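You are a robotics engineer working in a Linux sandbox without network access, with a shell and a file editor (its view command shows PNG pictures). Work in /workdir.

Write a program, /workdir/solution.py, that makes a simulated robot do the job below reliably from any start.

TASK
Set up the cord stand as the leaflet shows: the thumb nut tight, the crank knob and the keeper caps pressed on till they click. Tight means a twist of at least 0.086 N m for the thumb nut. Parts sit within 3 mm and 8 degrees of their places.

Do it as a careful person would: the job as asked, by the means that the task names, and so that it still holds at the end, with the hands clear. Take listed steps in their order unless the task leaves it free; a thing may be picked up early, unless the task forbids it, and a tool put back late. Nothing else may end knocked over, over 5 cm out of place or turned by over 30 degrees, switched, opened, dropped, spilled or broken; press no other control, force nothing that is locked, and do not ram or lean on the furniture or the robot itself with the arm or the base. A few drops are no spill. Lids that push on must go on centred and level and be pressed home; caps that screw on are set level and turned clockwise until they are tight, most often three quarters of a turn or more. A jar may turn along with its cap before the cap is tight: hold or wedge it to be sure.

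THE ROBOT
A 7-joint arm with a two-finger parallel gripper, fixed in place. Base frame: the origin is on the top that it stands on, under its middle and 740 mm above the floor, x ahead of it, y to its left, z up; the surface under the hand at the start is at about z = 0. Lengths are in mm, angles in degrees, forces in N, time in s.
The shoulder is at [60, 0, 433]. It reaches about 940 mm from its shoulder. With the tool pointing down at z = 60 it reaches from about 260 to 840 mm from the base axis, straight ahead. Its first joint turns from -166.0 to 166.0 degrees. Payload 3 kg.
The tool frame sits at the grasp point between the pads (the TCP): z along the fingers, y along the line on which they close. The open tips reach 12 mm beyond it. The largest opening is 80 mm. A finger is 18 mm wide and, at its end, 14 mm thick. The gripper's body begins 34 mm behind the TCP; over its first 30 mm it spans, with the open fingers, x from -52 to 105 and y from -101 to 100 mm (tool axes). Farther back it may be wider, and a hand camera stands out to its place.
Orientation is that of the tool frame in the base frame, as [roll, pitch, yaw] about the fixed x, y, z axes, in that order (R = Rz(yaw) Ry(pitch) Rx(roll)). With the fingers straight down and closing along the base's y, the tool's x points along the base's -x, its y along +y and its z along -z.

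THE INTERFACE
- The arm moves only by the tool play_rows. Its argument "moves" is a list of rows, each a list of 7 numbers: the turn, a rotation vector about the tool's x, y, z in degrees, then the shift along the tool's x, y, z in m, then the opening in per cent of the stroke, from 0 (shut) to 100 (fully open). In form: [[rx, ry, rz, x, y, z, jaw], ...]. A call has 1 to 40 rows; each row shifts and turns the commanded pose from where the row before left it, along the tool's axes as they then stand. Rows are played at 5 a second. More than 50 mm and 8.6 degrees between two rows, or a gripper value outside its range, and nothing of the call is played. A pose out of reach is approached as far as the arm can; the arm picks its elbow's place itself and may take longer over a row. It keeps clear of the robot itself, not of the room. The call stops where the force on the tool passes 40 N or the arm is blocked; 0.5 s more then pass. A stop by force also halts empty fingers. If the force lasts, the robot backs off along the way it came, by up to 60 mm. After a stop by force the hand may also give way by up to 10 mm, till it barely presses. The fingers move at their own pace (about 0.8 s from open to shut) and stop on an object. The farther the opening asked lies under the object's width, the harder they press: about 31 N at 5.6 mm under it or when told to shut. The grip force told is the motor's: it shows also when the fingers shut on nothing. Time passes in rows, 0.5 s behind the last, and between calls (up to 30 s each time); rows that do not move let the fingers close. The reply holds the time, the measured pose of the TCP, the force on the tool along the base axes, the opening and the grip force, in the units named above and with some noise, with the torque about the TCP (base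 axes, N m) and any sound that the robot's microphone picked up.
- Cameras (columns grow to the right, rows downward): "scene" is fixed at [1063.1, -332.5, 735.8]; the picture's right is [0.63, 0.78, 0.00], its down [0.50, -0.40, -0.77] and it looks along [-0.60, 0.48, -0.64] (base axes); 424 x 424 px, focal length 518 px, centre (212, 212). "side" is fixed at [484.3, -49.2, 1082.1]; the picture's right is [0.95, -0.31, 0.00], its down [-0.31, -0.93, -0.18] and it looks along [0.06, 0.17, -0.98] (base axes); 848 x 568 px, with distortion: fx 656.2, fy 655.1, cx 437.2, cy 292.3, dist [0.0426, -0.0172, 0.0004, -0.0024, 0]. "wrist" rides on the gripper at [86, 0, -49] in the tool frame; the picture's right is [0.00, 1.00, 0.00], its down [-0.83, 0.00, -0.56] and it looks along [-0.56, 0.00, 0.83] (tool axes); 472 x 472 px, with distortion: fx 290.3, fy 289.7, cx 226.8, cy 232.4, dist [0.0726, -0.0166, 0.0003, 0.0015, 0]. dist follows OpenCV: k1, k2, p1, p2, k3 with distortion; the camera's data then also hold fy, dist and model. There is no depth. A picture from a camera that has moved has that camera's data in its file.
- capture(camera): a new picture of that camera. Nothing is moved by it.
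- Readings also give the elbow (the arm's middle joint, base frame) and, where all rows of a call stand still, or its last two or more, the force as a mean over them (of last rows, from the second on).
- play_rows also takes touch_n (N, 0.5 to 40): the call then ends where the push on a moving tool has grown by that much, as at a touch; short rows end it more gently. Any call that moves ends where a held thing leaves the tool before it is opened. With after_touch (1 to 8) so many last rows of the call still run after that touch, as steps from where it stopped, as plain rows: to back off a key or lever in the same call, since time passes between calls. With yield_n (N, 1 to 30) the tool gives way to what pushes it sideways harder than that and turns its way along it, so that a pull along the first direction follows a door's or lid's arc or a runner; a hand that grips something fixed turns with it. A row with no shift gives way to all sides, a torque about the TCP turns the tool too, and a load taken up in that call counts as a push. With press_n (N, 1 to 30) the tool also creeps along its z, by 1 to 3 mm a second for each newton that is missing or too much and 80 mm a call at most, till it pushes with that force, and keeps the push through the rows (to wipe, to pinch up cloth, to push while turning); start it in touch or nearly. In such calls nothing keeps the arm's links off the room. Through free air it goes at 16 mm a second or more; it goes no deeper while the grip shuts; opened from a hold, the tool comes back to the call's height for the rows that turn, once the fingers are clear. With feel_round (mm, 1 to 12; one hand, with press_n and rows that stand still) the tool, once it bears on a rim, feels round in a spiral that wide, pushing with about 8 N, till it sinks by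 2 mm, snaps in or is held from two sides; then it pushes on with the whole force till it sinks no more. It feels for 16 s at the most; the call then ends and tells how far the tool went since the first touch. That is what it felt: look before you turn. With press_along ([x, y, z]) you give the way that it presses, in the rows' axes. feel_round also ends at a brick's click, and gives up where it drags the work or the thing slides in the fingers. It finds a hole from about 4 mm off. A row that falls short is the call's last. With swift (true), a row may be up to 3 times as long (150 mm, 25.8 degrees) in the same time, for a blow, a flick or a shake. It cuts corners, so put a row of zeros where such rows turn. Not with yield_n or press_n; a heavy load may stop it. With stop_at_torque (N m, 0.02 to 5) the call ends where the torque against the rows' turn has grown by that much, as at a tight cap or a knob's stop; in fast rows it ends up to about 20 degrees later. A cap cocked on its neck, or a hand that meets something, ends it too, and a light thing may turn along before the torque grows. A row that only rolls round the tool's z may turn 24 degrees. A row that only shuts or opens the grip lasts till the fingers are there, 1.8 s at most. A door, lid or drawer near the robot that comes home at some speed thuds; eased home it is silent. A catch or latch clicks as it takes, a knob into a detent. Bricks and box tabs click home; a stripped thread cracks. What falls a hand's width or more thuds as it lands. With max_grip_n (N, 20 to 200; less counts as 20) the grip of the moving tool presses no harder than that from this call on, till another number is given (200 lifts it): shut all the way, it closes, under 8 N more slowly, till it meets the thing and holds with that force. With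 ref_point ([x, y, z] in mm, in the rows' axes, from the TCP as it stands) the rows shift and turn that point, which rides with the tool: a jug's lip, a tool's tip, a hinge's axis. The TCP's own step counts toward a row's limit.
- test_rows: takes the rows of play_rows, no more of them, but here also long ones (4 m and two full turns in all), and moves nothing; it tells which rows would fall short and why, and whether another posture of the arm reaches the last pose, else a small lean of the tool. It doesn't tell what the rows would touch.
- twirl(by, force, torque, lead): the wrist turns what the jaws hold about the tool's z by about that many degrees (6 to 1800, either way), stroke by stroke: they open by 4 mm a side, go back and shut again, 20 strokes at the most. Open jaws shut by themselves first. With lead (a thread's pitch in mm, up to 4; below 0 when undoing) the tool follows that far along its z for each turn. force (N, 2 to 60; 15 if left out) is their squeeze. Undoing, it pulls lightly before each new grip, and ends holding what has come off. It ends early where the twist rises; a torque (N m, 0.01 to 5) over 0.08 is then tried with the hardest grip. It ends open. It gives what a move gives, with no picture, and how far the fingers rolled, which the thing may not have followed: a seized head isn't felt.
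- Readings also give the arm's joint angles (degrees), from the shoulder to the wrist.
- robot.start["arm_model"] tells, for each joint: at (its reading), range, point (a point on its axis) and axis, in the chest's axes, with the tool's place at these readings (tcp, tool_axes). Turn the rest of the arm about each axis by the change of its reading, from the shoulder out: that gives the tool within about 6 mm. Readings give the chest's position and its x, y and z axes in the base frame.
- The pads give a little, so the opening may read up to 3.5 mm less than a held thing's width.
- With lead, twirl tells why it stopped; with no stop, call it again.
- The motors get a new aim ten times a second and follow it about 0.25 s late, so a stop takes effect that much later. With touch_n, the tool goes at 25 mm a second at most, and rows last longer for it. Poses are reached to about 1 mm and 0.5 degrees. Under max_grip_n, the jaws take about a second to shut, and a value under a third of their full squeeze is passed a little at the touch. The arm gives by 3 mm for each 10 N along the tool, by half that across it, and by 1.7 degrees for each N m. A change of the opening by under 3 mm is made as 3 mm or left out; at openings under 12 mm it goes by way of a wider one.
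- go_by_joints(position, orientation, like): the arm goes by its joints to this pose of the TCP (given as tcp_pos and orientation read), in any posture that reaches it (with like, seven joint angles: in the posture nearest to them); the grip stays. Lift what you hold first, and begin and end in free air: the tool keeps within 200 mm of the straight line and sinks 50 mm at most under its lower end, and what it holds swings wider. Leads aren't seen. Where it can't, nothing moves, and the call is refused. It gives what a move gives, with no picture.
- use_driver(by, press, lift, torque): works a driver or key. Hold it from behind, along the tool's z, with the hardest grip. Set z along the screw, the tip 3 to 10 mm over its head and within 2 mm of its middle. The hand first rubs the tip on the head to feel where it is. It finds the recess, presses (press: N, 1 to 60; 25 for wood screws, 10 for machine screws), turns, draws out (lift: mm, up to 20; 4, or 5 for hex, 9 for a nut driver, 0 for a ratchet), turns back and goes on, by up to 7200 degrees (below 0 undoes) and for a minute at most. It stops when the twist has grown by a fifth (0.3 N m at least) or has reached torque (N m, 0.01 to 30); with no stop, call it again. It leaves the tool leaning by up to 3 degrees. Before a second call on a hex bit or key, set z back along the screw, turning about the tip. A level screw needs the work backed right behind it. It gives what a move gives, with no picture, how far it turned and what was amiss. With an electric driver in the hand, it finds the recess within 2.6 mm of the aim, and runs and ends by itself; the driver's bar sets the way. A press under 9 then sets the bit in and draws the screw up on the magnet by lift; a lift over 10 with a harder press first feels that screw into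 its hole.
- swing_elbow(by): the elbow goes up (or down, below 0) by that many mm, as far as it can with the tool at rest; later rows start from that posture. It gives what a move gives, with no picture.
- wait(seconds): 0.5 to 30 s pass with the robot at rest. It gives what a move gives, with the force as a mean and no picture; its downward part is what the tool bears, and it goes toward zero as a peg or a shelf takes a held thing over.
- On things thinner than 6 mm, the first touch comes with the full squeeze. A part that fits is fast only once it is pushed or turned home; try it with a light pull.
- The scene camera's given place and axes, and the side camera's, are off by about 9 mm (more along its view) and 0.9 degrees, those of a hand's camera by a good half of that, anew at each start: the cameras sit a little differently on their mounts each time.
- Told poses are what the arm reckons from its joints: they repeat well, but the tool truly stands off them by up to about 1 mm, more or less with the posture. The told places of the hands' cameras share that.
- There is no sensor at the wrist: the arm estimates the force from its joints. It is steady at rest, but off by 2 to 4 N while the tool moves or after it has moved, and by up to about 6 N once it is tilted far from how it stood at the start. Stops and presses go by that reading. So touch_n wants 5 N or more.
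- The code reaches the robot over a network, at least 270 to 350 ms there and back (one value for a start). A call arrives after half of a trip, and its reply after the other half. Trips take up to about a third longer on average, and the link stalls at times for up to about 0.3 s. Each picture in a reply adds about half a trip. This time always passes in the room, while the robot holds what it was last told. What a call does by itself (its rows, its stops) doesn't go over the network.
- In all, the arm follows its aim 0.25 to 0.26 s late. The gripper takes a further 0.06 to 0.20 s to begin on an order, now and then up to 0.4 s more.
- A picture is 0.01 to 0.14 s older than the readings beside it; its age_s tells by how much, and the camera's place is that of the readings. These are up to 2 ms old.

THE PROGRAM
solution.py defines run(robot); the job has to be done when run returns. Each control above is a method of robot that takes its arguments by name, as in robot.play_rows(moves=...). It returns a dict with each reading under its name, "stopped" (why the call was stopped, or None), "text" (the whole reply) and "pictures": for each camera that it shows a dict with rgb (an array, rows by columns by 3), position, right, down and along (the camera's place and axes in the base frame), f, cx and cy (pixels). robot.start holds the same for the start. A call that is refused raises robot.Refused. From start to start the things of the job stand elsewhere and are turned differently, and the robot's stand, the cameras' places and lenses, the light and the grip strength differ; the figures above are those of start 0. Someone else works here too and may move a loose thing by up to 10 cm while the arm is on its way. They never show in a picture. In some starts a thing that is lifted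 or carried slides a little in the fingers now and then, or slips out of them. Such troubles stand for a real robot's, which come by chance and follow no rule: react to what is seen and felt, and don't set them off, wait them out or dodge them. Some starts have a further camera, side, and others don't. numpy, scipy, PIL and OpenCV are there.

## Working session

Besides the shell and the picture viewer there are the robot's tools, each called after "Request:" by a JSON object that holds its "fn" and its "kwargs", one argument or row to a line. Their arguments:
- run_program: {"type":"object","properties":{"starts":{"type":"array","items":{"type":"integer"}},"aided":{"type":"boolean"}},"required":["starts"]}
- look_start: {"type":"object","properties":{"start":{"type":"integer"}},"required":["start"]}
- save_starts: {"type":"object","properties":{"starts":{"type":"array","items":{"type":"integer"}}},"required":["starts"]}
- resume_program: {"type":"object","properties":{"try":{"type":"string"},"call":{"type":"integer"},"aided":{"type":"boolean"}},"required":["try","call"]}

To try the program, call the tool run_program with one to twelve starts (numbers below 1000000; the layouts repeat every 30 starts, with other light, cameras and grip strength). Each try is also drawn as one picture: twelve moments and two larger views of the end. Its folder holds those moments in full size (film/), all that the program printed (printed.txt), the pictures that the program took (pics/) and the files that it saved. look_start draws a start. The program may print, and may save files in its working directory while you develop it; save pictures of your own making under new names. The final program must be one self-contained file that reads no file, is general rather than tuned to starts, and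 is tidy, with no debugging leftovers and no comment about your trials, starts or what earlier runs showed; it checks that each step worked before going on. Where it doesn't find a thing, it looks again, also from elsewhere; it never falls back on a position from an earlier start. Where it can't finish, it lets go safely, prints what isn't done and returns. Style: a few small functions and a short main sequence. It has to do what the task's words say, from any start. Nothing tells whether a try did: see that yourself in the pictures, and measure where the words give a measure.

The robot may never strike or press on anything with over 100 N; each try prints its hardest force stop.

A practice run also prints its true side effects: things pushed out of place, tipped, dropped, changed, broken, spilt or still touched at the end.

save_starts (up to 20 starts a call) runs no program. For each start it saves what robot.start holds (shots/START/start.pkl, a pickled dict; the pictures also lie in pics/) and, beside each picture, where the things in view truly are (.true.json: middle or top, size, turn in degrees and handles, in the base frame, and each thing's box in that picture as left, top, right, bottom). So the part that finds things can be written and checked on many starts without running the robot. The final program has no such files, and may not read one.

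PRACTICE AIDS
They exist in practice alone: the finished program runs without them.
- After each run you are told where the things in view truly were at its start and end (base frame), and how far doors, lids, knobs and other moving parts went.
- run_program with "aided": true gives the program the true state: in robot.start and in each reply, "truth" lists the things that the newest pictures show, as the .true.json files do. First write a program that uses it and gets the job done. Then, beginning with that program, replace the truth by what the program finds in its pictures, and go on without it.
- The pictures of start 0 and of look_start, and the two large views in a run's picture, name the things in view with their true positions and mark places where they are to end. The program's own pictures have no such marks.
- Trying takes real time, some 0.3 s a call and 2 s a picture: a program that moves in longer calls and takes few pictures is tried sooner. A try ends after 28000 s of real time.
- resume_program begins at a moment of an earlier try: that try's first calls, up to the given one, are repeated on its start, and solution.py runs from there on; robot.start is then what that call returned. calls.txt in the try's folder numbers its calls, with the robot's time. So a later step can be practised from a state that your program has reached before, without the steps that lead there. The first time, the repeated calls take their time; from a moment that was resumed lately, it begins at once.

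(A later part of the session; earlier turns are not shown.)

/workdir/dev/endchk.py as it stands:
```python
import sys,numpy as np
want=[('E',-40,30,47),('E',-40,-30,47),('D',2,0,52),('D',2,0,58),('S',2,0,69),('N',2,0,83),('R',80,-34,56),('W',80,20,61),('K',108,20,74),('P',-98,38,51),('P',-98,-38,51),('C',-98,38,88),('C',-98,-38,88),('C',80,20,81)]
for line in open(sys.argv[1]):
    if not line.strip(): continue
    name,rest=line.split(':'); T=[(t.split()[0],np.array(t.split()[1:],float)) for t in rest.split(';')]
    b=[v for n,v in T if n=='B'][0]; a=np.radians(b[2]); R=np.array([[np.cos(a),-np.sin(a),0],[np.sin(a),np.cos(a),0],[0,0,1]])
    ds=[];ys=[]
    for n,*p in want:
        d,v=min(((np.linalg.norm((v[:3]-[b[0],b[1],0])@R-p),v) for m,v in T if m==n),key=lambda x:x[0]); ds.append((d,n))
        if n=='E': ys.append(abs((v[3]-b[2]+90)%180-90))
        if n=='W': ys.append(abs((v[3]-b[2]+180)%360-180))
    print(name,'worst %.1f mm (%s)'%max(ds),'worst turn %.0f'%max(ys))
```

Request:
{"fn": "run_program", "kwargs": {
  "starts": [420,421,422,423,424,425,426,427,428,429],
  "aided": false
}}

```text
start 420: the program ran to its end; ended at 1816 s after 937 calls; force stops 0; side effects: none; picture: runs/073_start420/film.png
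truly, at the start (base frame, mm): cord spool middle [211.0, 374.0, 33.0], turned -57.0 degrees; guide eye middle [245.0, 220.0, 33.0], turned 90.0 degrees; tension disc middle [683.0, 215.0, 19.0], turned 0.0 degrees; cord spool middle [411.0, 372.0, 33.0], turned 13.0 degrees; guide eye middle [315.0, 220.0, 33.0], turned 90.0 degrees; tension disc middle [738.0, 215.0, 19.0], turned 0.0 degrees; tension spring middle [813.0, 108.0, 5.0], turned -159.0 degrees; measuring wheel middle [700.0, 338.0, 21.0], turned 167.0 degrees; pinch roller middle [776.0, 62.0, 7.0], turned -99.0 degrees; thumb nut middle [493.0, 63.0, 7.0], turned 144.0 degrees; crank knob middle [792.0, 183.0, 17.0], turned 135.0 degrees; keeper cap middle [203.0, 121.0, 17.0], turned 10.0 degrees; keeper cap middle [290.0, 57.0, 8.0], turned -156.0 degrees; keeper cap middle [574.0, 51.0, 8.0], turned 3.0 degrees; red runner middle [85.0, 340.0, 20.0], turned 0.0 degrees; green handle middle [90.0, 435.0, 30.0], turned 0.0 degrees
truly, at the end (base frame, mm): cord spool middle [408.0, 274.0, 51.0], turned -32.0 degrees; guide eye middle [465.0, 206.0, 47.0], turned 1.0 degrees; tension disc middle [507.0, 236.0, 52.0], turned 60.0 degrees; cord spool middle [407.0, 197.0, 51.0], turned 54.0 degrees; guide eye middle [466.0, 265.0, 47.0], turned 0.0 degrees; tension disc middle [507.0, 235.0, 58.0], turned 30.0 degrees; tension spring middle [507.0, 235.0, 69.0], turned -72.0 degrees; measuring wheel middle [585.0, 255.0, 61.0], turned 0.0 degrees; pinch roller middle [585.0, 201.0, 56.0], turned -10.0 degrees; thumb nut middle [507.0, 235.0, 83.0], turned 140.0 degrees; crank knob middle [613.0, 255.0, 74.0], turned -43.0 degrees; keeper cap middle [407.0, 273.0, 88.0], turned -74.0 degrees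; keeper cap middle [407.0, 197.0, 88.0], turned -141.0 degrees; keeper cap middle [585.0, 255.0, 81.0], turned -73.0 degrees; cord stand base middle [505.0, 235.0, 51.0], turned 0.0 degrees; cord stand parts board middle [505.0, 235.0, 10.0], turned 0.0 degrees
The cord stand is set up.

start 421: the program ran to its end; ended at 1615 s after 832 calls; force stops 0; side effects: none; picture: runs/073_start421/film.png
truly, at the start (base frame, mm): cord spool middle [402.0, -171.0, 37.0], turned 98.0 degrees; guide eye middle [270.0, -195.0, 33.0], turned 0.0 degrees; tension disc middle [265.0, -633.0, 19.0], turned -90.0 degrees; cord spool middle [380.0, -248.0, 37.0], turned 14.0 degrees; guide eye middle [270.0, -265.0, 33.0], turned 0.0 degrees; tension disc middle [265.0, -688.0, 19.0], turned -90.0 degrees; tension spring middle [147.0, -807.0, 8.0], turned 52.0 degrees; measuring wheel middle [350.0, -663.0, 21.0], turned -90.0 degrees; pinch roller middle [218.0, -692.0, 16.0], turned -75.0 degrees; thumb nut middle [104.0, -432.0, 7.0], turned 114.0 degrees; crank knob middle [177.0, -714.0, 17.0], turned 13.0 degrees; keeper cap middle [61.0, -215.0, 8.0], turned -52.0 degrees; keeper cap middle [281.0, -157.0, 17.0], turned -109.0 degrees; keeper cap middle [53.0, -466.0, 8.0], turned 77.0 degrees; cord stand leaflet middle [552.0, -407.0, 133.0], turned -89.0 degrees; cord stand base middle [285.0, -455.0, 51.0], turned -90.0 degrees
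truly, at the end (base frame, mm): cord spool middle [247.0, -357.0, 51.0], turned 113.0 degrees; guide eye middle [255.0, -415.0, 47.0], turned -93.0 degrees; tension disc middle [285.0, -458.0, 58.0], turned -135.0 degrees; cord spool middle [323.0, -358.0, 51.0], turned -1.0 degrees; guide eye middle [315.0, -416.0, 47.0], turned -90.0 degrees; tension disc middle [285.0, -457.0, 52.0], turned -60.0 degrees; tension spring middle [285.0, -458.0, 69.0], turned 122.0 degrees; measuring wheel middle [305.0, -535.0, 61.0], turned -89.0 degrees; pinch roller middle [251.0, -536.0, 56.0], turned -60.0 degrees; thumb nut middle [285.0, -457.0, 83.0], turned 60.0 degrees; crank knob middle [305.0, -563.0, 74.0], turned -154.0 degrees; keeper cap middle [305.0, -535.0, 81.0], turned -138.0 degrees; keeper cap middle [247.0, -357.0, 88.0], turned -124.0 degrees; keeper cap middle [323.0, -357.0, 88.0], turned 107.0 degrees; cord stand base middle [285.0, -455.0, 51.0], turned -90.0 degrees; cord stand parts board middle [285.0, -455.0, 10.0], turned -90.0 degrees
The cord stand is set up.

start 422: the program ran to its end; ended at 1729 s after 876 calls; force stops 0; side effects: none; picture: runs/073_start422/film.png
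truly, at the start (base frame, mm): cord spool middle [779.0, 307.0, 37.0], turned 26.0 degrees; guide eye middle [689.0, 379.0, 33.0], turned -45.0 degrees; tension disc middle [376.0, 72.0, 19.0], turned -135.0 degrees; cord spool middle [674.0, 152.0, 33.0], turned -162.0 degrees; guide eye middle [640.0, 329.0, 33.0], turned -45.0 degrees; tension disc middle [337.0, 33.0, 19.0], turned -135.0 degrees; tension spring middle [247.0, 97.0, 8.0], turned -101.0 degrees; measuring wheel middle [441.0, -26.0, 21.0], turned -86.0 degrees; pinch roller middle [234.0, -34.0, 7.0], turned -42.0 degrees; thumb nut middle [348.0, 205.0, 7.0], turned -55.0 degrees; crank knob middle [279.0, 71.0, 17.0], turned -12.0 degrees; keeper cap middle [609.0, 511.0, 8.0], turned 15.0 degrees; keeper cap middle [604.0, 434.0, 17.0], turned -69.0 degrees; keeper cap middle [392.0, 222.0, 17.0], turned 47.0 degrees; cord stand base middle [516.0, 184.0, 51.0], turned -135.0 degrees; cord stand parts board middle [516.0, 184.0, 10.0], turned -135.0 degrees
truly, at the end (base frame, mm): cord spool middle [613.0, 227.0, 51.0], turned 26.0 degrees; guide eye middle [567.0, 191.0, 47.0], turned 45.0 degrees; tension disc middle [515.0, 183.0, 52.0], turned -120.0 degrees; cord spool middle [559.0, 280.0, 51.0], turned -158.0 degrees; guide eye middle [524.0, 233.0, 47.0], turned 44.0 degrees; tension disc middle [515.0, 182.0, 58.0], turned -105.0 degrees; tension spring middle [515.0, 182.0, 69.0], turned 36.0 degrees; measuring wheel middle [475.0, 113.0, 61.0], turned -135.0 degrees; pinch roller middle [436.0, 151.0, 56.0], turned -138.0 degrees; thumb nut middle [515.0, 183.0, 83.0], turned -83.0 degrees; crank knob middle [455.0, 94.0, 74.0], turned -105.0 degrees; keeper cap middle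 [474.0, 113.0, 81.0], turned 0.0 degrees; keeper cap middle [559.0, 280.0, 88.0], turned -69.0 degrees; keeper cap middle [613.0, 226.0, 88.0], turned 32.0 degrees; cord stand base middle [517.0, 184.0, 51.0], turned -135.0 degrees; cord stand parts board middle [517.0, 184.0, 10.0], turned -135.0 degrees
The cord stand is set up.

start 423: the program ran to its end; ended at 1564 s after 795 calls; force stops 0; side effects: none; picture: runs/073_start423/film.png
truly, at the start (base frame, mm): cord spool middle [744.0, -366.0, 37.0], turned -104.0 degrees; guide eye middle [755.0, -270.0, 33.0], turned -90.0 degrees; tension disc middle [317.0, -265.0, 19.0], turned 180.0 degrees; cord spool middle [479.0, -415.0, 35.0], turned -11.0 degrees; guide eye middle [685.0, -270.0, 33.0], turned -90.0 degrees; tension disc middle [262.0, -265.0, 19.0], turned 180.0 degrees; tension spring middle [234.0, -152.0, 8.0], turned 25.0 degrees; measuring wheel middle [287.0, -350.0, 21.0], turned 180.0 degrees; pinch roller middle [239.0, -112.0, 7.0], turned -26.0 degrees; thumb nut middle [499.0, -105.0, 7.0], turned -54.0 degrees; crank knob middle [253.0, -202.0, 17.0], turned -114.0 degrees; keeper cap middle [768.0, -128.0, 8.0], turned -72.0 degrees; keeper cap middle [723.0, -83.0, 8.0], turned -3.0 degrees; keeper cap middle [628.0, -171.0, 17.0], turned -163.0 degrees; cord stand base middle [495.0, -285.0, 51.0], turned 180.0 degrees; cord stand parts board middle [495.0, -285.0, 10.0], turned 180.0 degrees
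truly, at the end (base frame, mm): cord spool middle [593.0, -323.0, 51.0], turned -120.0 degrees; guide eye middle [535.0, -315.0, 47.0], turned -180.0 degrees; tension disc middle [493.0, -285.0, 52.0], turned -150.0 degrees; cord spool middle [593.0, -247.0, 51.0], turned -73.0 degrees; guide eye middle [535.0, -255.0, 47.0], turned 0.0 degrees; tension disc middle [493.0, -285.0, 58.0], turned -135.0 degrees; tension spring middle [492.0, -285.0, 69.0], turned -35.0 degrees; measuring wheel middle [415.0, -305.0, 61.0], turned 179.0 degrees; pinch roller middle [415.0, -251.0, 56.0], turned -119.0 degrees; thumb nut middle [493.0, -285.0, 83.0], turned -119.0 degrees; crank knob middle [387.0, -305.0, 74.0], turned -117.0 degrees; keeper cap middle [415.0, -305.0, 81.0], turned -144.0 degrees; keeper cap middle [593.0, -247.0, 88.0], turned 57.0 degrees; keeper cap middle [593.0, -323.0, 88.0], turned -179.0 degrees; cord stand base middle [495.0, -285.0, 51.0], turned 180.0 degrees; cord stand parts board middle [495.0, -285.0, 10.0], turned 180.0 degrees
The cord stand is set up.

start 424: the program ran to its end; ended at 1895 s after 941 calls; force stops 0; side effects: none; picture: runs/073_start424/film.png
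truly, at the start (base frame, mm): cord spool middle [722.0, 298.0, 37.0], turned -7.0 degrees; guide eye middle [689.0, 379.0, 33.0], turned -45.0 degrees; tension disc middle [376.0, 72.0, 19.0], turned -135.0 degrees; cord spool middle [580.0, 85.0, 37.0], turned 133.0 degrees; guide eye middle [640.0, 329.0, 33.0], turned -45.0 degrees; tension disc middle [337.0, 33.0, 19.0], turned -135.0 degrees; tension spring middle [291.0, 105.0, 17.0], turned 165.0 degrees; measuring wheel middle [435.0, -42.0, 21.0], turned 120.0 degrees; pinch roller middle [230.0, -41.0, 7.0], turned -6.0 degrees; thumb nut middle [395.0, 324.0, 7.0], turned 39.0 degrees; crank knob middle [242.0, 34.0, 17.0], turned -171.0 degrees; keeper cap middle [552.0, 547.0, 8.0], turned 96.0 degrees; keeper cap middle [508.0, 517.0, 8.0], turned 87.0 degrees; keeper cap middle [291.0, 161.0, 8.0], turned -54.0 degrees; cord stand base middle [516.0, 184.0, 51.0], turned -135.0 degrees; cord stand parts board middle [516.0, 184.0, 10.0], turned -135.0 degrees
truly, at the end (base frame, mm): cord spool middle [558.0, 281.0, 51.0], turned 51.0 degrees; guide eye middle [566.0, 191.0, 47.0], turned 45.0 degrees; tension disc middle [515.0, 183.0, 52.0], turned -120.0 degrees; cord spool middle [612.0, 227.0, 51.0], turned 148.0 degrees; guide eye middle [523.0, 234.0, 47.0], turned 45.0 degrees; tension disc middle [515.0, 183.0, 58.0], turned -120.0 degrees; tension spring middle [516.0, 184.0, 69.0], turned -130.0 degrees; measuring wheel middle [474.0, 114.0, 61.0], turned -133.0 degrees; pinch roller middle [435.0, 152.0, 56.0], turned 19.0 degrees; thumb nut middle [515.0, 183.0, 83.0], turned -34.0 degrees; crank knob middle [455.0, 94.0, 74.0], turned -66.0 degrees; keeper cap middle [474.0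, 114.0, 81.0], turned 49.0 degrees; keeper cap middle [559.0, 280.0, 88.0], turned 147.0 degrees; keeper cap middle [612.0, 227.0, 88.0], turned -84.0 degrees; cord stand base middle [516.0, 184.0, 51.0], turned -135.0 degrees; cord stand parts board middle [516.0, 184.0, 10.0], turned -135.0 degrees
cord spool: the part has slipped
The cord stand is set up.

start 425: the program ran to its end; ended at 1896 s after 965 calls; force stops 0; side effects: none; picture: runs/073_start425/film.png
truly, at the start (base frame, mm): cord spool middle [703.0, -326.0, 37.0], turned 143.0 degrees; guide eye middle [705.0, -270.0, 33.0], turned -90.0 degrees; tension disc middle [267.0, -265.0, 19.0], turned 180.0 degrees; cord spool middle [470.0, -402.0, 37.0], turned -172.0 degrees; guide eye middle [635.0, -270.0, 33.0], turned -90.0 degrees; tension disc middle [212.0, -265.0, 19.0], turned 180.0 degrees; tension spring middle [65.0, -193.0, 8.0], turned 121.0 degrees; measuring wheel middle [222.0, -364.0, 21.0], turned -49.0 degrees; pinch roller middle [166.0, -144.0, 12.0], turned 178.0 degrees; thumb nut middle [371.0, -120.0, 7.0], turned 12.0 degrees; crank knob middle [161.0, -271.0, 17.0], turned -50.0 degrees; keeper cap middle [700.0, -127.0, 8.0], turned -104.0 degrees; keeper cap middle [764.0, -187.0, 8.0], turned -172.0 degrees; keeper cap middle [467.0, -105.0, 8.0], turned -177.0 degrees; cord stand leaflet middle [391.0, -558.0, 133.0], turned -180.0 degrees; cord stand base middle [445.0, -285.0, 51.0], turned 180.0 degrees
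truly, at the end (base frame, mm): cord spool middle [544.0, -323.0, 51.0], turned 30.0 degrees; guide eye middle [486.0, -315.0, 47.0], turned 0.0 degrees; tension disc middle [443.0, -285.0, 52.0], turned 180.0 degrees; cord spool middle [544.0, -247.0, 51.0], turned -112.0 degrees; guide eye middle [486.0, -255.0, 47.0], turned 0.0 degrees; tension disc middle [443.0, -285.0, 58.0], turned 150.0 degrees; tension spring middle [442.0, -285.0, 69.0], turned 36.0 degrees; measuring wheel middle [366.0, -305.0, 61.0], turned -180.0 degrees; pinch roller middle [366.0, -251.0, 56.0], turned -81.0 degrees; thumb nut middle [443.0, -285.0, 83.0], turned 17.0 degrees; crank knob middle [338.0, -305.0, 74.0], turned 173.0 degrees; keeper cap middle [543.0, -247.0, 88.0], turned -148.0 degrees; keeper cap middle [365.0, -305.0, 81.0], turned -175.0 degrees; keeper cap middle [543.0, -323.0, 88.0], turned -162.0 degrees; cord stand base middle [445.0, -285.0, 51.0], turned 180.0 degrees; cord stand parts board middle [445.0, -285.0, 10.0], turned 180.0 degrees
guide eye: the part does not go on
pinch roller: the part has slipped
measuring wheel: the part has slipped
cord spool: the fingers did not find the part
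The cord stand is set up.

start 426: the program ran to its end; ended at 1650 s after 849 calls; force stops 0; side effects: none; picture: runs/073_start426/film.png
truly, at the start (base frame, mm): cord spool middle [827.0, 287.0, 37.0], turned 95.0 degrees; guide eye middle [725.0, 343.0, 33.0], turned -45.0 degrees; tension disc middle [412.0, 37.0, 19.0], turned -135.0 degrees; cord spool middle [711.0, 248.0, 37.0], turned 18.0 degrees; guide eye middle [675.0, 294.0, 33.0], turned -45.0 degrees; tension disc middle [373.0, -2.0, 19.0], turned -135.0 degrees; tension spring middle [265.0, 29.0, 17.0], turned -109.0 degrees; measuring wheel middle [444.0, -56.0, 21.0], turned -36.0 degrees; pinch roller middle [300.0, -49.0, 7.0], turned -163.0 degrees; thumb nut middle [443.0, 185.0, 16.0], turned -136.0 degrees; crank knob middle [313.0, 25.0, 17.0], turned 51.0 degrees; keeper cap middle [736.0, 447.0, 8.0], turned 10.0 degrees; keeper cap middle [734.0, 384.0, 17.0], turned -72.0 degrees; keeper cap middle [490.0, 278.0, 8.0], turned -147.0 degrees; blue cloth middle [429.0, -322.0, 22.0], its own corners [[432.0, -356.0, 9.0], [333.0, -426.0, 10.0], [428.0, -398.0, 25.0], [431.0, -211.0, 1.0]], 21% lying open; cord stand leaflet middle [719.0, -32.0, 133.0], turned -132.0 degrees
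truly, at the end (base frame, mm): cord spool middle [594.0, 245.0, 51.0], turned 134.0 degrees; guide eye middle [602.0, 156.0, 47.0], turned 45.0 degrees; tension disc middle [550.0, 147.0, 52.0], turned -105.0 degrees; cord spool middle [648.0, 192.0, 51.0], turned 18.0 degrees; guide eye middle [559.0, 198.0, 47.0], turned 45.0 degrees; tension disc middle [550.0, 147.0, 58.0], turned -105.0 degrees; tension spring middle [550.0, 148.0, 69.0], turned -80.0 degrees; measuring wheel middle [510.0, 78.0, 61.0], turned -133.0 degrees; pinch roller middle [471.0, 116.0, 56.0], turned -134.0 degrees; thumb nut middle [551.0, 147.0, 83.0], turned -143.0 degrees; crank knob middle [491.0, 58.0, 74.0], turned 126.0 degrees; keeper cap middle [594.0, 245.0, 88.0], turned 48.0 degrees; keeper cap middle [648.0, 191.0, 88.0], turned -74.0 degrees; keeper cap middle [510.0, 78.0, 81.0], turned -57.0 degrees; cord stand base middle [552.0, 149.0, 51.0], turned -135.0 degrees; cord stand parts board middle [552.0, 149.0, 10.0], turned -135.0 degrees
The cord stand is set up.

start 427: the program ran to its end; ended at 1905 s after 992 calls; force stops 0; side effects: none; picture: runs/073_start427/film.png
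truly, at the start (base frame, mm): cord spool middle [737.0, 269.0, 37.0], turned -135.0 degrees; guide eye middle [689.0, 308.0, 33.0], turned -45.0 degrees; tension disc middle [376.0, 2.0, 19.0], turned -135.0 degrees; cord spool middle [692.0, 198.0, 37.0], turned -135.0 degrees; guide eye middle [640.0, 258.0, 33.0], turned -45.0 degrees; tension disc middle [337.0, -37.0, 19.0], turned -135.0 degrees; tension spring middle [266.0, -80.0, 5.0], turned -45.0 degrees; measuring wheel middle [415.0, -80.0, 21.0], turned -135.0 degrees; pinch roller middle [180.0, 30.0, 7.0], turned -17.0 degrees; thumb nut middle [479.0, 257.0, 10.0], turned 0.0 degrees; crank knob middle [218.0, -43.0, 8.0], turned -176.0 degrees; keeper cap middle [670.0, 500.0, 8.0], turned -170.0 degrees; keeper cap middle [683.0, 397.0, 8.0], turned 13.0 degrees; keeper cap middle [383.0, 143.0, 17.0], turned -116.0 degrees; cord stand base middle [516.0, 113.0, 51.0], turned -135.0 degrees; cord stand parts board middle [516.0, 113.0, 10.0], turned -135.0 degrees
truly, at the end (base frame, mm): cord spool middle [612.0, 156.0, 51.0], turned -150.0 degrees; guide eye middle [566.0, 120.0, 47.0], turned -134.0 degrees; tension disc middle [515.0, 112.0, 52.0], turned -150.0 degrees; cord spool middle [558.0, 210.0, 51.0], turned -90.0 degrees; guide eye middle [523.0, 163.0, 47.0], turned 46.0 degrees; tension disc middle [514.0, 112.0, 58.0], turned -135.0 degrees; tension spring middle [514.0, 112.0, 69.0], turned -51.0 degrees; measuring wheel middle [474.0, 43.0, 61.0], turned -135.0 degrees; pinch roller middle [436.0, 80.0, 56.0], turned -148.0 degrees; thumb nut middle [515.0, 112.0, 83.0], turned -112.0 degrees; crank knob middle [454.0, 23.0, 74.0], turned -161.0 degrees; keeper cap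 middle [474.0, 43.0, 81.0], turned -162.0 degrees; keeper cap middle [559.0, 209.0, 88.0], turned 28.0 degrees; keeper cap middle [612.0, 156.0, 88.0], turned -130.0 degrees; cord stand base middle [516.0, 113.0, 51.0], turned -135.0 degrees; cord stand parts board middle [516.0, 113.0, 10.0], turned -135.0 degrees
spring: the fingers did not find the part
spring: the fingers did not find the part
The cord stand is set up.

start 428: the program ran to its end; ended at 1693 s after 850 calls; force stops 0; side effects: none; picture: runs/073_start428/film.png
truly, at the start (base frame, mm): cord spool middle [228.0, -791.0, 37.0], turned -144.0 degrees; guide eye middle [308.0, -689.0, 33.0], turned -135.0 degrees; tension disc middle [1.0, -376.0, 19.0], turned 135.0 degrees; cord spool middle [-5.0, -565.0, 37.0], turned -128.0 degrees; guide eye middle [258.0, -640.0, 33.0], turned -135.0 degrees; tension disc middle [-37.0, -337.0, 19.0], turned 135.0 degrees; tension spring middle [21.0, -305.0, 17.0], turned -114.0 degrees; measuring wheel middle [-114.0, -455.0, 21.0], turned 39.0 degrees; pinch roller middle [42.0, -218.0, 7.0], turned 48.0 degrees; thumb nut middle [214.0, -327.0, 7.0], turned 31.0 degrees; crank knob middle [96.0, -249.0, 8.0], turned -139.0 degrees; keeper cap middle [448.0, -535.0, 8.0], turned 68.0 degrees; keeper cap middle [426.0, -586.0, 8.0], turned 33.0 degrees; keeper cap middle [274.0, -420.0, 8.0], turned 39.0 degrees; cord stand base middle [113.0, -516.0, 51.0], turned 135.0 degrees; cord stand parts board middle [113.0, -516.0, 10.0], turned 135.0 degrees
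truly, at the end (base frame, mm): cord spool middle [210.0, -560.0, 51.0], turned -100.0 degrees; guide eye middle [120.0, -566.0, 47.0], turned 135.0 degrees; tension disc middle [112.0, -516.0, 52.0], turned 150.0 degrees; cord spool middle [156.0, -613.0, 51.0], turned -172.0 degrees; guide eye middle [163.0, -524.0, 47.0], turned -45.0 degrees; tension disc middle [111.0, -516.0, 58.0], turned 150.0 degrees; tension spring middle [112.0, -516.0, 69.0], turned -110.0 degrees; measuring wheel middle [43.0, -475.0, 61.0], turned 136.0 degrees; pinch roller middle [81.0, -436.0, 56.0], turned 87.0 degrees; thumb nut middle [112.0, -515.0, 83.0], turned -19.0 degrees; crank knob middle [23.0, -455.0, 74.0], turned -134.0 degrees; keeper cap middle [209.0, -559.0, 88.0], turned 8.0 degrees; keeper cap middle [43.0, -474.0, 81.0], turned 93.0 degrees; keeper cap middle [156.0, -613.0, 88.0], turned 38.0 degrees; cord stand base middle [113.0, -517.0, 51.0], turned 135.0 degrees; cord stand parts board middle [113.0, -517.0, 10.0], turned 135.0 degrees
crank knob: the part is no longer there
The cord stand is set up.

start 429: the program ran to its end; ended at 1764 s after 870 calls; force stops 0; side effects: none; picture: runs/073_start429/film.png
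truly, at the start (base frame, mm): cord spool middle [607.0, 150.0, 37.0], turned -152.0 degrees; guide eye middle [548.0, 166.0, 33.0], turned -45.0 degrees; tension disc middle [235.0, -140.0, 19.0], turned -135.0 degrees; cord spool middle [542.0, -26.0, 37.0], turned 144.0 degrees; guide eye middle [499.0, 117.0, 33.0], turned -45.0 degrees; tension disc middle [196.0, -179.0, 19.0], turned -135.0 degrees; tension spring middle [53.0, -307.0, 8.0], turned -163.0 degrees; measuring wheel middle [274.0, -221.0, 21.0], turned -135.0 degrees; pinch roller middle [52.0, -193.0, 7.0], turned -176.0 degrees; thumb nut middle [313.0, 158.0, 7.0], turned 99.0 degrees; crank knob middle [133.0, -256.0, 8.0], turned -138.0 degrees; keeper cap middle [403.0, 293.0, 8.0], turned -157.0 degrees; keeper cap middle [472.0, 286.0, 8.0], turned -69.0 degrees; keeper cap middle [424.0, 184.0, 17.0], turned 33.0 degrees
truly, at the end (base frame, mm): cord spool middle [470.0, 15.0, 51.0], turned 162.0 degrees; guide eye middle [424.0, -21.0, 47.0], turned -135.0 degrees; tension disc middle [373.0, -29.0, 52.0], turned 39.0 degrees; cord spool middle [417.0, 68.0, 51.0], turned 100.0 degrees; guide eye middle [382.0, 22.0, 47.0], turned -134.0 degrees; tension disc middle [373.0, -29.0, 58.0], turned -7.0 degrees; tension spring middle [373.0, -29.0, 69.0], turned -36.0 degrees; measuring wheel middle [333.0, -99.0, 61.0], turned -135.0 degrees; pinch roller middle [294.0, -60.0, 56.0], turned -102.0 degrees; thumb nut middle [373.0, -30.0, 83.0], turned 50.0 degrees; crank knob middle [313.0, -118.0, 74.0], turned -100.0 degrees; keeper cap middle [471.0, 14.0, 88.0], turned 159.0 degrees; keeper cap middle [417.0, 68.0, 88.0], turned -113.0 degrees; keeper cap middle [332.0, -99.0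, 81.0], turned -57.0 degrees; cord stand base middle [375.0, -28.0, 51.0], turned -135.0 degrees; cord stand parts board middle [375.0, -28.0, 10.0], turned -135.0 degrees
The cord stand is set up.
```

```bash
cd /workdir/dev && cat > ends/073.txt <<'EOF'
420: P 408 274 51;E 465 206 47 1;D 507 236 52;P 407 197 51;E 466 265 47 0;D 507 235 58;S 507 235 69;W 585 255 61 0;R 585 201 56;N 507 235 83;K 613 255 74;C 407 273 88;C 407 197 88;C 585 255 81;B 505 235 0
421: P 247 -357 51;E 255 -415 47 -93;D 285 -458 58;P 323 -358 51;E 315 -416 47 -90;D 285 -457 52;S 285 -458 69;W 305 -535 61 -89;R 251 -536 56;N 285 -457 83;K 305 -563 74;C 305 -535 81;C 247 -357 88;C 323 -357 88;B 285 -455 -90
422: P 613 227 51;E 567 191 47 45;D 515 183 52;P 559 280 51;E 524 233 47 44;D 515 182 58;S 515 182 69;W 475 113 61 -135;R 436 151 56;N 515 183 83;K 455 94 74;C 474 113 81;C 559 280 88;C 613 226 88;B 517 184 -135
423: P 593 -323 51;E 535 -315 47 -180;D 493 -285 52;P 593 -247 51;E 535 -255 47 0;D 493 -285 58;S 492 -285 69;W 415 -305 61 179;R 415 -251 56;N 493 -285 83;K 387 -305 74;C 415 -305 81;C 593 -247 88;C 593 -323 88;B 495 -285 180
424: P 558 281 51;E 566 191 47 45;D 515 183 52;P 612 227 51;E 523 234 47 45;D 515 183 58;S 516 184 69;W 474 114 61 -133;R 435 152 56;N 515 183 83;K 455 94 74;C 474 114 81;C 559 280 88;C 612 227 88;B 516 184 -135
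425: P 544 -323 51;E 486 -315 47 0;D 443 -285 52;P 544 -247 51;E 486 -255 47 0;D 443 -285 58;S 442 -285 69;W 366 -305 61 -180;R 366 -251 56;N 443 -285 83;K 338 -305 74;C 543 -247 88;C 365 -305 81;C 543 -323 88;B 445 -285 180
426: P 594 245 51;E 602 156 47 45;D 550 147 52;P 648 192 51;E 559 198 47 45;D 550 147 58;S 550 148 69;W 510 78 61 -133;R 471 116 56;N 551 147 83;K 491 58 74;C 594 245 88;C 648 191 88;C 510 78 81;B 552 149 -135
427: P 612 156 51;E 566 120 47 -134;D 515 112 52;P 558 210 51;E 523 163 47 46;D 514 112 58;S 514 112 69;W 474 43 61 -135;R 436 80 56;N 515 112 83;K 454 23 74;C 474 43 81;C 559 209 88;C 612 156 88;B 516 113 -135
428: P 210 -560 51;E 120 -566 47 135;D 112 -516 52;P 156 -613 51;E 163 -524 47 -45;D 111 -516 58;S 112 -516 69;W 43 -475 61 136;R 81 -436 56;N 112 -515 83;K 23 -455 74;C 209 -559 88;C 43 -474 81;C 156 -613 88;B 113 -517 135
429: P 470 15 51;E 424 -21 47 -135;D 373 -29 52;P 417 68 51;E 382 22 47 -134;D 373 -29 58;S 373 -29 69;W 333 -99 61 -135;R 294 -60 56;N 373 -30 83;K 313 -118 74;C 471 14 88;C 417 68 88;C 332 -99 81;B 375 -28 -135
EOF
python3 endchk.py ends/073.txt; cmp /workdir/solution.py /workdir/runs/073_start429/solution.py && echo same; grep -nE "open\(|pickle|truth|import os|start [0-9]|trial|debug" /workdir/solution.py; cat /workdir/runs/07[123]_start4*/printed.txt | sort | uniq -c | sort -rn; grep -l slipped /workdir/runs/07[123]_start4*/printed.txt | wc -l
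```

```text
420 worst 1.4 mm (P) worst turn 1
421 worst 1.0 mm (S) worst turn 3
422 worst 0.8 mm (S) worst turn 1
423 worst 1.0 mm (S) worst turn 1
424 worst 2.0 mm (S) worst turn 2
425 worst 1.0 mm (E) worst turn 0
426 worst 1.3 mm (K) worst turn 2
427 worst 0.9 mm (P) worst turn 1
428 worst 1.0 mm (P) worst turn 1
429 worst 1.3 mm (P) worst turn 1
same
     30 The cord stand is set up.
      4 spring: the fingers did not find the part
      3 tension disc: the part has slipped
      3 spring: the part is no longer there
      3 measuring wheel: the part has slipped
      3 crank knob: the part is no longer there
      3 cord spool: the part has slipped
      2 pinch roller: the part is no longer there
      2 guide eye: the part has slipped
      1 tension disc: the fingers did not get down to the part
      1 pinch roller: the part has slipped
      1 keeper cap: the part is no longer there
      1 keeper cap: the part does not go on
      1 keeper cap: the fingers did not get down to the part
      1 keeper cap: the fingers did not find the part
      1 guide eye: the part does not go on
      1 cord spool: the part is no longer there
      1 cord spool: the fingers did not find the part
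8
```

View /workdir/runs/073_start425/film.png

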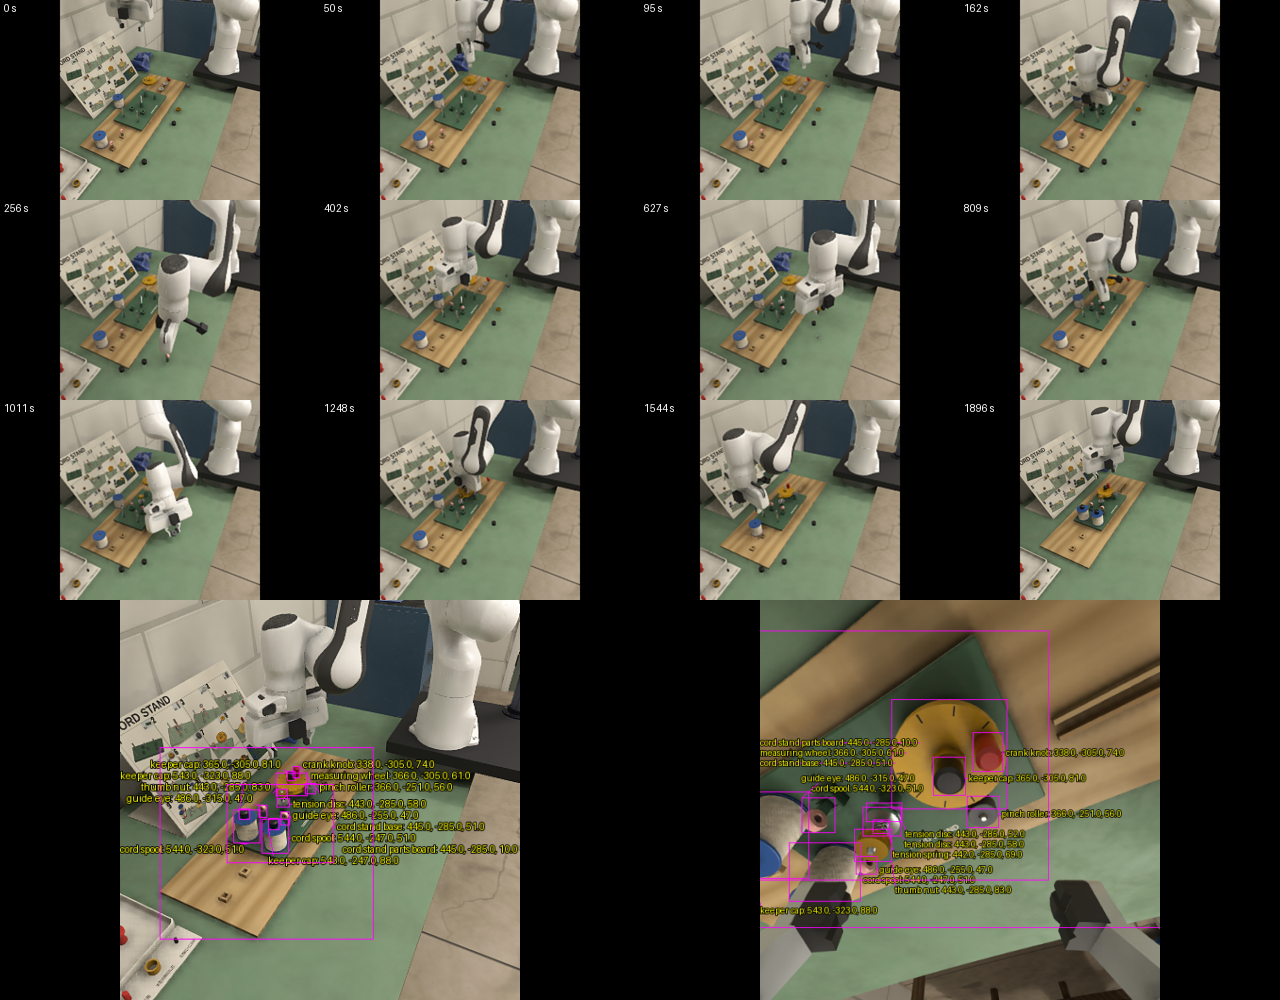

